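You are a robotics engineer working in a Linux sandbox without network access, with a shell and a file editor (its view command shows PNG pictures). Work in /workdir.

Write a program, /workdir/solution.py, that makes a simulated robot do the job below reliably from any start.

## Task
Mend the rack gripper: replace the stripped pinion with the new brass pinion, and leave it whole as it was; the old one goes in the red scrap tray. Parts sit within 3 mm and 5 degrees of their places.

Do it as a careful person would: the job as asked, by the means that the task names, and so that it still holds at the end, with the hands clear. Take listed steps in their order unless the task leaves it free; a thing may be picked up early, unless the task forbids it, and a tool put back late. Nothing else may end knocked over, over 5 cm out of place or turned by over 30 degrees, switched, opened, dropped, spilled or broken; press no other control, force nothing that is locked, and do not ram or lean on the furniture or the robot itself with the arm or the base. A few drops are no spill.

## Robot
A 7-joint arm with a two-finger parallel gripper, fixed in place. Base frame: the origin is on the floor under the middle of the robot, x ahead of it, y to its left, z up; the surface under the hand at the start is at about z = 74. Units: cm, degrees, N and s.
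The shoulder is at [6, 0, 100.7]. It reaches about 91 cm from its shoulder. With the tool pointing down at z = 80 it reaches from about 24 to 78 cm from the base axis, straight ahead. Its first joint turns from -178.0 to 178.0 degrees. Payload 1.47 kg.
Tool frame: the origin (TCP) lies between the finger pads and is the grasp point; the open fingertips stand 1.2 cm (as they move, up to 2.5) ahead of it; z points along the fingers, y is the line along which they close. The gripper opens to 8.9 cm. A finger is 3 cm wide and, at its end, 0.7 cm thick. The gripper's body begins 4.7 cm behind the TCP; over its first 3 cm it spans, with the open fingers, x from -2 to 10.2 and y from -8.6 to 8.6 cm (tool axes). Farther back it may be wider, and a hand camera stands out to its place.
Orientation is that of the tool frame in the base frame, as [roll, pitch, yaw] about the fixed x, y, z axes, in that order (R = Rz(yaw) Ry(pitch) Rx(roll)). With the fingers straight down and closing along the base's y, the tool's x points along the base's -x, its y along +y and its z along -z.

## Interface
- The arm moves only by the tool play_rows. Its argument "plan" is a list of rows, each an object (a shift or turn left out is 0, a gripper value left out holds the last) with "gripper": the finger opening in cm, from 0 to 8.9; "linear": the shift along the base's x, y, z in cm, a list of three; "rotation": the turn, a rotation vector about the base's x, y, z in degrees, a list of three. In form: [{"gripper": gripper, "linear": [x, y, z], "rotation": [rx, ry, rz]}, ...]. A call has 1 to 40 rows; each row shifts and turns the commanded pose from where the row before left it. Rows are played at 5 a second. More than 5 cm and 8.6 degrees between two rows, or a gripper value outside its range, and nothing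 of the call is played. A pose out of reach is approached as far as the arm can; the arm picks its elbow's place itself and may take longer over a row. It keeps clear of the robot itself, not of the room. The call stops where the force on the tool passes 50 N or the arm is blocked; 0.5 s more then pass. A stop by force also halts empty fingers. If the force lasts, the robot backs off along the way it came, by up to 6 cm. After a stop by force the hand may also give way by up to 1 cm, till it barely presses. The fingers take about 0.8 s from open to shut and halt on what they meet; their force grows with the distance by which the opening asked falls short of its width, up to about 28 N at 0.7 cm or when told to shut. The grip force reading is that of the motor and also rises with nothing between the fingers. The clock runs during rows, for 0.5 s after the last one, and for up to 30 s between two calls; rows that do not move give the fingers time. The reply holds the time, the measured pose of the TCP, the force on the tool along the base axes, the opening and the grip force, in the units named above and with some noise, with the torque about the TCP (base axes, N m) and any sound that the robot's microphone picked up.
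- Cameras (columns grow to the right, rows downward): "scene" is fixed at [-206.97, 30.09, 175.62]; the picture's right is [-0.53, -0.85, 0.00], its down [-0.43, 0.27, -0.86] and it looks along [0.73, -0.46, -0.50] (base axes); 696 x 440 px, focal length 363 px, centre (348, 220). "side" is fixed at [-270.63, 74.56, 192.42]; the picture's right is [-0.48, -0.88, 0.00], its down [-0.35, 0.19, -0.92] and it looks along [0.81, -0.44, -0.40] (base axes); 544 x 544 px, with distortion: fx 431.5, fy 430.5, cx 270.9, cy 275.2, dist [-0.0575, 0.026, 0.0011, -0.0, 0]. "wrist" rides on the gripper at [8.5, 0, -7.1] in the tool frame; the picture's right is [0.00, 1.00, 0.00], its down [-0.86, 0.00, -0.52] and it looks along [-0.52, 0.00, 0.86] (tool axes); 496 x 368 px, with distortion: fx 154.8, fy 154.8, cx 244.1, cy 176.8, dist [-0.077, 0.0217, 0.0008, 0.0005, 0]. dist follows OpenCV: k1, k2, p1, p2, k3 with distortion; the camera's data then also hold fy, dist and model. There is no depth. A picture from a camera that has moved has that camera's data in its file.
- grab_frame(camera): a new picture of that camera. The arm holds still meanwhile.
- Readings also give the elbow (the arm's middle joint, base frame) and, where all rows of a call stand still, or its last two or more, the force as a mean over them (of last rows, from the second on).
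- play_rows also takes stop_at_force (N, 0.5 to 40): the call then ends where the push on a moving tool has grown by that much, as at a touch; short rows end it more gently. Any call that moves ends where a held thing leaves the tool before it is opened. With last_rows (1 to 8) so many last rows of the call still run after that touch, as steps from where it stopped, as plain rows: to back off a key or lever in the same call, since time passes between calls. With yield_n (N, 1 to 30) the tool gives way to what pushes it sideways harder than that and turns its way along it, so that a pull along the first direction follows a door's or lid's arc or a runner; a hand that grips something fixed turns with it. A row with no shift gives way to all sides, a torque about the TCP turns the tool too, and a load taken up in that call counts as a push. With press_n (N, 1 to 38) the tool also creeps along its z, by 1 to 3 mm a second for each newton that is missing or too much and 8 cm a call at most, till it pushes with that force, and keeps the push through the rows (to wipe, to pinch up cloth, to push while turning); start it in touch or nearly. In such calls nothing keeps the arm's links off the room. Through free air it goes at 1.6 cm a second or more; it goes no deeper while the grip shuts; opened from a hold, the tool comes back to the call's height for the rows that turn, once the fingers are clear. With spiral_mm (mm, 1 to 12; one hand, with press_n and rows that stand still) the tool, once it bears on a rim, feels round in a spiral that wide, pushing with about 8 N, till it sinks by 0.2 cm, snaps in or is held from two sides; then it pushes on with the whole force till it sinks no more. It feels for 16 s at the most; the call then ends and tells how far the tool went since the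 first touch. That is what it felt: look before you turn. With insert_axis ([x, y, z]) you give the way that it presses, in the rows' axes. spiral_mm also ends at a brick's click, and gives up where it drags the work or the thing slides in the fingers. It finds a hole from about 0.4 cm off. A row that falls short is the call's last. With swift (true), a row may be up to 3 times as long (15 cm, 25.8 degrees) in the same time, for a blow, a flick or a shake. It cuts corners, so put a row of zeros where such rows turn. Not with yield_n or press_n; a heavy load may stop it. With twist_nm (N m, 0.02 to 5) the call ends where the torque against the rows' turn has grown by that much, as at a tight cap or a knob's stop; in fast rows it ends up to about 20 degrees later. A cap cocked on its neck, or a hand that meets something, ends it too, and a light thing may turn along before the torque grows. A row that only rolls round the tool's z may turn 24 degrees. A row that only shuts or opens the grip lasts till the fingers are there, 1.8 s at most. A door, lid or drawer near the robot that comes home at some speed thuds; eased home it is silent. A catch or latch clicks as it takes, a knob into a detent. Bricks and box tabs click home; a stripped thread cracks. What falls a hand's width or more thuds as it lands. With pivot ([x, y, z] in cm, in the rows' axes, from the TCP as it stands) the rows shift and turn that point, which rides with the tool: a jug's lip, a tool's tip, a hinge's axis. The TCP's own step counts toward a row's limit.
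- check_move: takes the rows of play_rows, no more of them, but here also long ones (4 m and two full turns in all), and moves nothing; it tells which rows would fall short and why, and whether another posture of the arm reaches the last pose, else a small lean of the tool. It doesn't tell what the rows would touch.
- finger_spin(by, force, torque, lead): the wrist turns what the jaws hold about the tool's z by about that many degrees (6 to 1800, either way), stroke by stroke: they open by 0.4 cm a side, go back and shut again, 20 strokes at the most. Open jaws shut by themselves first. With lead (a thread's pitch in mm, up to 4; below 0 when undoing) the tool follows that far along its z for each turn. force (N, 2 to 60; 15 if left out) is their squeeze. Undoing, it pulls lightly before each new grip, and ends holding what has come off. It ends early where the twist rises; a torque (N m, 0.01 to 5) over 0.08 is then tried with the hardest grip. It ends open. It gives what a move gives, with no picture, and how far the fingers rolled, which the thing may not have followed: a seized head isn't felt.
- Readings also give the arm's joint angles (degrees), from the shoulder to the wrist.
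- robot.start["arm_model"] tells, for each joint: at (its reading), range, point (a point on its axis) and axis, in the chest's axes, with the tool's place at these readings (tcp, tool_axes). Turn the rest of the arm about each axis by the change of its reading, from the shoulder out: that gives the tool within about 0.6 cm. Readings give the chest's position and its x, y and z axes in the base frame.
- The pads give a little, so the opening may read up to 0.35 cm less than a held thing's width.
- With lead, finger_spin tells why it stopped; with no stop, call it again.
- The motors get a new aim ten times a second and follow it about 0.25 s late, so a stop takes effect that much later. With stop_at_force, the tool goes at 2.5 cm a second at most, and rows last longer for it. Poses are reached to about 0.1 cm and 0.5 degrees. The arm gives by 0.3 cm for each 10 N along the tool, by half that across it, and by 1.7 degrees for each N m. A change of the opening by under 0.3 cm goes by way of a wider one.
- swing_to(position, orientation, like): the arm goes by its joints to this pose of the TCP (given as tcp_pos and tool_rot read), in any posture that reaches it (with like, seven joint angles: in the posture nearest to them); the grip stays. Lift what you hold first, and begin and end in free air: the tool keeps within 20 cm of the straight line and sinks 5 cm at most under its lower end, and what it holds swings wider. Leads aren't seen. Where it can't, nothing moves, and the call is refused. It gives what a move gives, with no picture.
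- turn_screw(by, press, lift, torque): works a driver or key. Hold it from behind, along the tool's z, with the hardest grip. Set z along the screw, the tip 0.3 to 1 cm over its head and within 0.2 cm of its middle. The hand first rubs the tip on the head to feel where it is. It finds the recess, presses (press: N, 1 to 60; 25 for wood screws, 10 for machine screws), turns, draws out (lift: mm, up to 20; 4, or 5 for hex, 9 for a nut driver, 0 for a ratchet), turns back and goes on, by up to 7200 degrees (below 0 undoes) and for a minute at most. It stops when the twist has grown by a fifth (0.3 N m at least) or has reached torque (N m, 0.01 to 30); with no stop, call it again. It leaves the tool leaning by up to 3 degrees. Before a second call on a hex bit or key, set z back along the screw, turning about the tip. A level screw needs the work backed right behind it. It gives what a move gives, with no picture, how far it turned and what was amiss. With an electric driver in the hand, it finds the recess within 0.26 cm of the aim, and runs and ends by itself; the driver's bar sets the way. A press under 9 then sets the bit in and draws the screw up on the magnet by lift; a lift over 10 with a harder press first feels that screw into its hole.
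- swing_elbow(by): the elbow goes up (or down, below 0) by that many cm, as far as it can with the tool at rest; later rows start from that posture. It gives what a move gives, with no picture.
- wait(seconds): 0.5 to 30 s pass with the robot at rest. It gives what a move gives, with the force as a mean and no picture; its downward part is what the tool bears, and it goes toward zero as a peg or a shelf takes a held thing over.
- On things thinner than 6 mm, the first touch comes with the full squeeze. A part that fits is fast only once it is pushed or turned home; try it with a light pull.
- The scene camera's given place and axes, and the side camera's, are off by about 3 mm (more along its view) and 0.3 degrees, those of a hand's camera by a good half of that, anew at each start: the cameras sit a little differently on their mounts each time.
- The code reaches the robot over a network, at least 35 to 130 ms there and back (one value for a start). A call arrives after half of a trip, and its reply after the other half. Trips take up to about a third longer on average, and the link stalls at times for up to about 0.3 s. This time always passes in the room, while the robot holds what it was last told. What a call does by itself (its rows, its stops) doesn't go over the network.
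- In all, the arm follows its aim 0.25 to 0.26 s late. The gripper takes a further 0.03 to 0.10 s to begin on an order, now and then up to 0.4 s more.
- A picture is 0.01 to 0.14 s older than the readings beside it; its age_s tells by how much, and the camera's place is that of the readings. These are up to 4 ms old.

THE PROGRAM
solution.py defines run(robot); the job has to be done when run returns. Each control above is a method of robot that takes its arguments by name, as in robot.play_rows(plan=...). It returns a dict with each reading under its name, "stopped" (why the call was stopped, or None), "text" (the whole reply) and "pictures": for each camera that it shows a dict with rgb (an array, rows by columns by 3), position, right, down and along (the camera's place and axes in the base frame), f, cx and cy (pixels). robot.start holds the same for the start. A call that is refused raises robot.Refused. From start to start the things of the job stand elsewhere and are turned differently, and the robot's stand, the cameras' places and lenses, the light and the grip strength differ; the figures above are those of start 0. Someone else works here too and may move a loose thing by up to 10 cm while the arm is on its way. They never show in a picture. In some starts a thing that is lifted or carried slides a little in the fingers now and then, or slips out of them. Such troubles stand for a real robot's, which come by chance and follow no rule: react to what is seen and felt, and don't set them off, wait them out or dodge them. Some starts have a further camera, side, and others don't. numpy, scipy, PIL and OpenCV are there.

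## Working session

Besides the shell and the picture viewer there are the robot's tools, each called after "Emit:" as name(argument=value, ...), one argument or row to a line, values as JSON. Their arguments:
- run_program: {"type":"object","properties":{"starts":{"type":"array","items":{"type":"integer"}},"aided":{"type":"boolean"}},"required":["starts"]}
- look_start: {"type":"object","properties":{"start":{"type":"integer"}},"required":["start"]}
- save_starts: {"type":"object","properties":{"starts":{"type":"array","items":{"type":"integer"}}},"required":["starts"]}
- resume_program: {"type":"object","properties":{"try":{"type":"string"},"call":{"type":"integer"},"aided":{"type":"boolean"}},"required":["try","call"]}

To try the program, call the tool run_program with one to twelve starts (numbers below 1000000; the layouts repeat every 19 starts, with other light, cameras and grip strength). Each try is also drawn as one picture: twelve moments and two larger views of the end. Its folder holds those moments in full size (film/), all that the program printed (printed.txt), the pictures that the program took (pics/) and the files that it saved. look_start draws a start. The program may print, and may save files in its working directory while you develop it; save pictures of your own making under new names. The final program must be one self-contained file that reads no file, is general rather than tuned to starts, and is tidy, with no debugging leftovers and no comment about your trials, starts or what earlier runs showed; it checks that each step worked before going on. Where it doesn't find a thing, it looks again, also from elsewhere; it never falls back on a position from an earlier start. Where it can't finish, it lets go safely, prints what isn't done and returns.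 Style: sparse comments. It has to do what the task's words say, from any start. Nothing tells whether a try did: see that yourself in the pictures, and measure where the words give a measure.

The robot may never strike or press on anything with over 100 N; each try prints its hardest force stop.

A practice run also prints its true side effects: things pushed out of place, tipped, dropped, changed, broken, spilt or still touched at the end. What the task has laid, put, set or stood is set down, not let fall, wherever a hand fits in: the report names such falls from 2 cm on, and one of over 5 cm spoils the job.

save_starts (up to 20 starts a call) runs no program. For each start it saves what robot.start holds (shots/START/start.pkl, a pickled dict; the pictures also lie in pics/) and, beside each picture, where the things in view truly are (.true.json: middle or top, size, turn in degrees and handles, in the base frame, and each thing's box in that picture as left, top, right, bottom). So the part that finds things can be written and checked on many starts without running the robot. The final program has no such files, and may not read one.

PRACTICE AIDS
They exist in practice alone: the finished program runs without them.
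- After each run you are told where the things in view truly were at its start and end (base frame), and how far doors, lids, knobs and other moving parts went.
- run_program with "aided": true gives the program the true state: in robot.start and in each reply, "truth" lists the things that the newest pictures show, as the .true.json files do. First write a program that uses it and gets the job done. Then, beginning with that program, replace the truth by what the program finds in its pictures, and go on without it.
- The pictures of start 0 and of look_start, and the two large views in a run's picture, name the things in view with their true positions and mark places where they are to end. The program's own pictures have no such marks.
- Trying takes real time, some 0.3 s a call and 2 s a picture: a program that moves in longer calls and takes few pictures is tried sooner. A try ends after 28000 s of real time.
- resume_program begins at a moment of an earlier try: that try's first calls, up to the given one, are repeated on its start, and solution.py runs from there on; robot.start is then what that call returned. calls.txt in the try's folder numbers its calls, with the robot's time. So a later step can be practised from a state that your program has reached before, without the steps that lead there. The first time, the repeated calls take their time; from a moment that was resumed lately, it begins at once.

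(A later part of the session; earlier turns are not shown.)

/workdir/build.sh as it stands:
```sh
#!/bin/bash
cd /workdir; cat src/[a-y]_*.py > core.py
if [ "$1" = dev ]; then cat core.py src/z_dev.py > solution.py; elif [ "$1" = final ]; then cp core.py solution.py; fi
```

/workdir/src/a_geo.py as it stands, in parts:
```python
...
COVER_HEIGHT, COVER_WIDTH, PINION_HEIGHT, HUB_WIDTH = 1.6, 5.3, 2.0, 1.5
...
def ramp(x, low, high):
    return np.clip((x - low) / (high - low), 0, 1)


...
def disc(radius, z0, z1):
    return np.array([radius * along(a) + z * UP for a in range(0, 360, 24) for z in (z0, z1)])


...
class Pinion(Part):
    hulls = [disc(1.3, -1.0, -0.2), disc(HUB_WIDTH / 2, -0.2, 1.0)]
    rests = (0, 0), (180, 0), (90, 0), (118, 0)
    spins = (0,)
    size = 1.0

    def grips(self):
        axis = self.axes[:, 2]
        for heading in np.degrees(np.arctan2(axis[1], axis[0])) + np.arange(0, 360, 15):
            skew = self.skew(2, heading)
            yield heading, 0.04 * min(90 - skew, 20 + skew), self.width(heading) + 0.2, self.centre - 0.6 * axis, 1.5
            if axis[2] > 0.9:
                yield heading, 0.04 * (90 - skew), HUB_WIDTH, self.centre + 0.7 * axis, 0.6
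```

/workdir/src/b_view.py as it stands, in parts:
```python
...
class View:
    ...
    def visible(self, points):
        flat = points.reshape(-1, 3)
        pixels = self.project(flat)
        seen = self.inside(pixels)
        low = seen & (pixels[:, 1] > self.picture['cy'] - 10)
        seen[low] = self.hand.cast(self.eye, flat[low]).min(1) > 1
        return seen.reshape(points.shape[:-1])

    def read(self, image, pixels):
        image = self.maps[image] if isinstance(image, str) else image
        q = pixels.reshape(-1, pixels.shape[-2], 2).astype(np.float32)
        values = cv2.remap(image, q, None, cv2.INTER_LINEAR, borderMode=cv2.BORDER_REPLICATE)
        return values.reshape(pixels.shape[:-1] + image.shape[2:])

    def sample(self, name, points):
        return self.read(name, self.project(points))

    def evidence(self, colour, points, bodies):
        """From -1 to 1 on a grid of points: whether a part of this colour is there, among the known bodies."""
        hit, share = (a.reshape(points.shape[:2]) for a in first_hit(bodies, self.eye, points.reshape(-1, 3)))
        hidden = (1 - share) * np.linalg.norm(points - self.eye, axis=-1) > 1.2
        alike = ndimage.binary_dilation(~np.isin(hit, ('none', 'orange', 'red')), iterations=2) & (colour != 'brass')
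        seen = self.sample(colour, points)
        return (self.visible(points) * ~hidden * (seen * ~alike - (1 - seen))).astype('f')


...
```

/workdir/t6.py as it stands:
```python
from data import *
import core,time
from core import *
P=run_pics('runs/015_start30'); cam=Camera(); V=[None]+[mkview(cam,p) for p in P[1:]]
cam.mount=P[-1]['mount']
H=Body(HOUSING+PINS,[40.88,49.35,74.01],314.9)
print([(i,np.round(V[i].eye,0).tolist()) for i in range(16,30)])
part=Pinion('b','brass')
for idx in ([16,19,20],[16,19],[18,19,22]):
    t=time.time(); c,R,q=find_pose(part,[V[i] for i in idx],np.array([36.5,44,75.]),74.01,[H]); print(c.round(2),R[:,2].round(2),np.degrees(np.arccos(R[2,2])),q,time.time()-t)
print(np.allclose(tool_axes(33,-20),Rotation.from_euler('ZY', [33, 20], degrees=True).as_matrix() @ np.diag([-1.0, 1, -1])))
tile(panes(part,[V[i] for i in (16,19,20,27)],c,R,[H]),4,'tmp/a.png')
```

View /workdir/tmp/a.png

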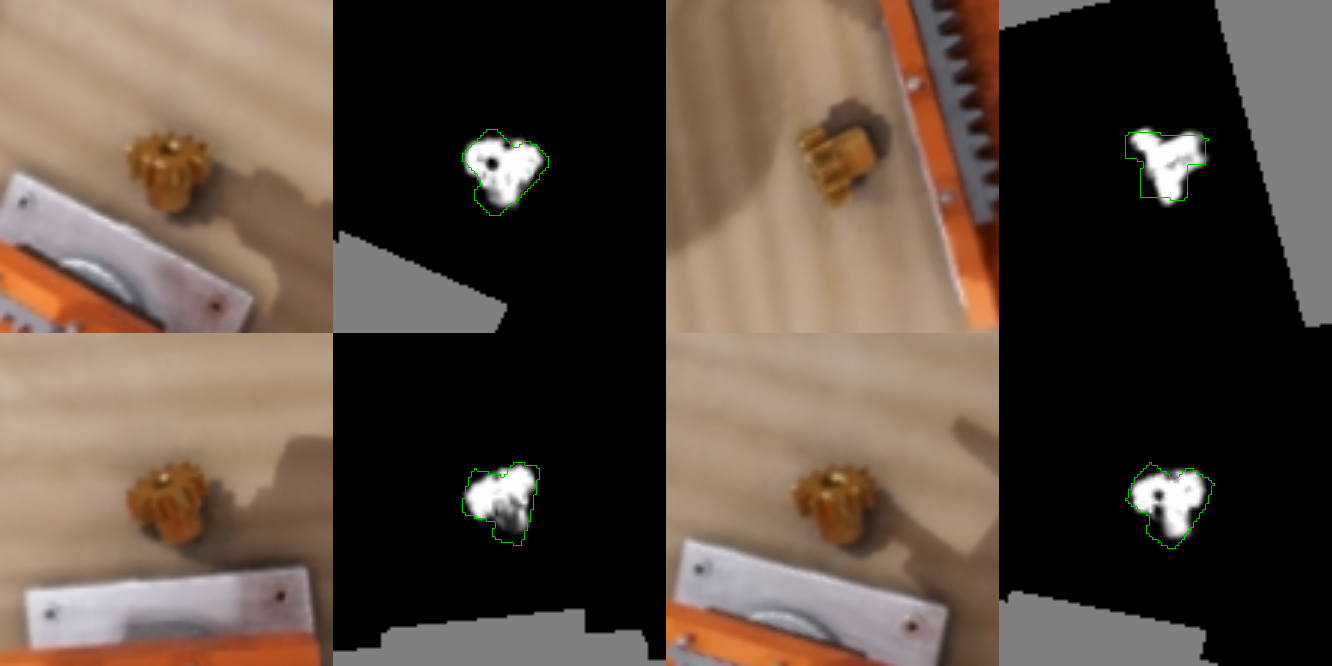

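```bash
cd /workdir && python3 - <<'E'
s=open('src/b_view.py').read()
s=s.replace("""            'wood':""","""            'yellow': ramp(yellow, 0.1, 0.32) * ramp(red, -0.16, -0.08) * ramp(bright, 25, 45),
            'wood':""")
s=s.replace("""        alike = ndimage.binary_dilation(~np.isin(hit, ('none', 'orange', 'red')), iterations=2) & (colour != 'brass')
        seen = self.sample(colour, points)
        return (self.visible(points) * ~hidden * (seen * ~alike - (1 - seen))).astype('f')
""","""        if colour == 'brass':
            alike, sure, seen = hit == 'orange', self.sample('brass', points), self.sample('yellow', points)
        else:
            alike, sure, seen = ~np.isin(hit, ('none', 'orange', 'red')), 0, self.sample(colour, points)
        support = np.where(ndimage.binary_dilation(alike, iterations=2), sure, seen)
        return (self.visible(points) * ~hidden * (support - (1 - seen))).astype('f')
""")
open('src/b_view.py','w').write(s)
s=open('src/a_geo.py').read()
s=s.replace("hulls = [disc(1.3, -1.0, -0.2), disc(HUB_WIDTH / 2, -0.2, 1.0)]","hulls = [disc(1.25, -1.0, -0.2), disc(HUB_WIDTH / 2, -0.2, 1.0)]")
open('src/a_geo.py','w').write(s)
E
./build.sh; python3 t6.py
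```

```text
[(16, [30.0, 47.0, 94.0]), (17, [37.0, 44.0, 114.0]), (18, [34.0, 47.0, 94.0]), (19, [42.0, 49.0, 94.0]), (20, [34.0, 47.0, 94.0]), (21, [22.0, 54.0, 114.0]), (22, [34.0, 47.0, 94.0]), (23, [52.0, 33.0, 114.0]), (24, [34.0, 47.0, 94.0]), (25, [37.0, 58.0, 114.0]), (26, [34.0, 47.0, 94.0]), (27, [31.0, 48.0, 94.0]), (28, [37.0, 44.0, 114.0]), (29, [34.0, 47.0, 94.0])]
[35.83 45.44 75.14] [ 0.47  0.75 -0.47] 117.99999999999999 0.806437 0.8326961994171143
[35.85 45.44 75.14] [ 0.46  0.75 -0.47] 118.00000000000001 0.7936798 0.7771437168121338
[35.81 45.45 75.14] [ 0.47  0.75 -0.47] 118.00000000000001 0.84191453 1.1110358238220215
True
```

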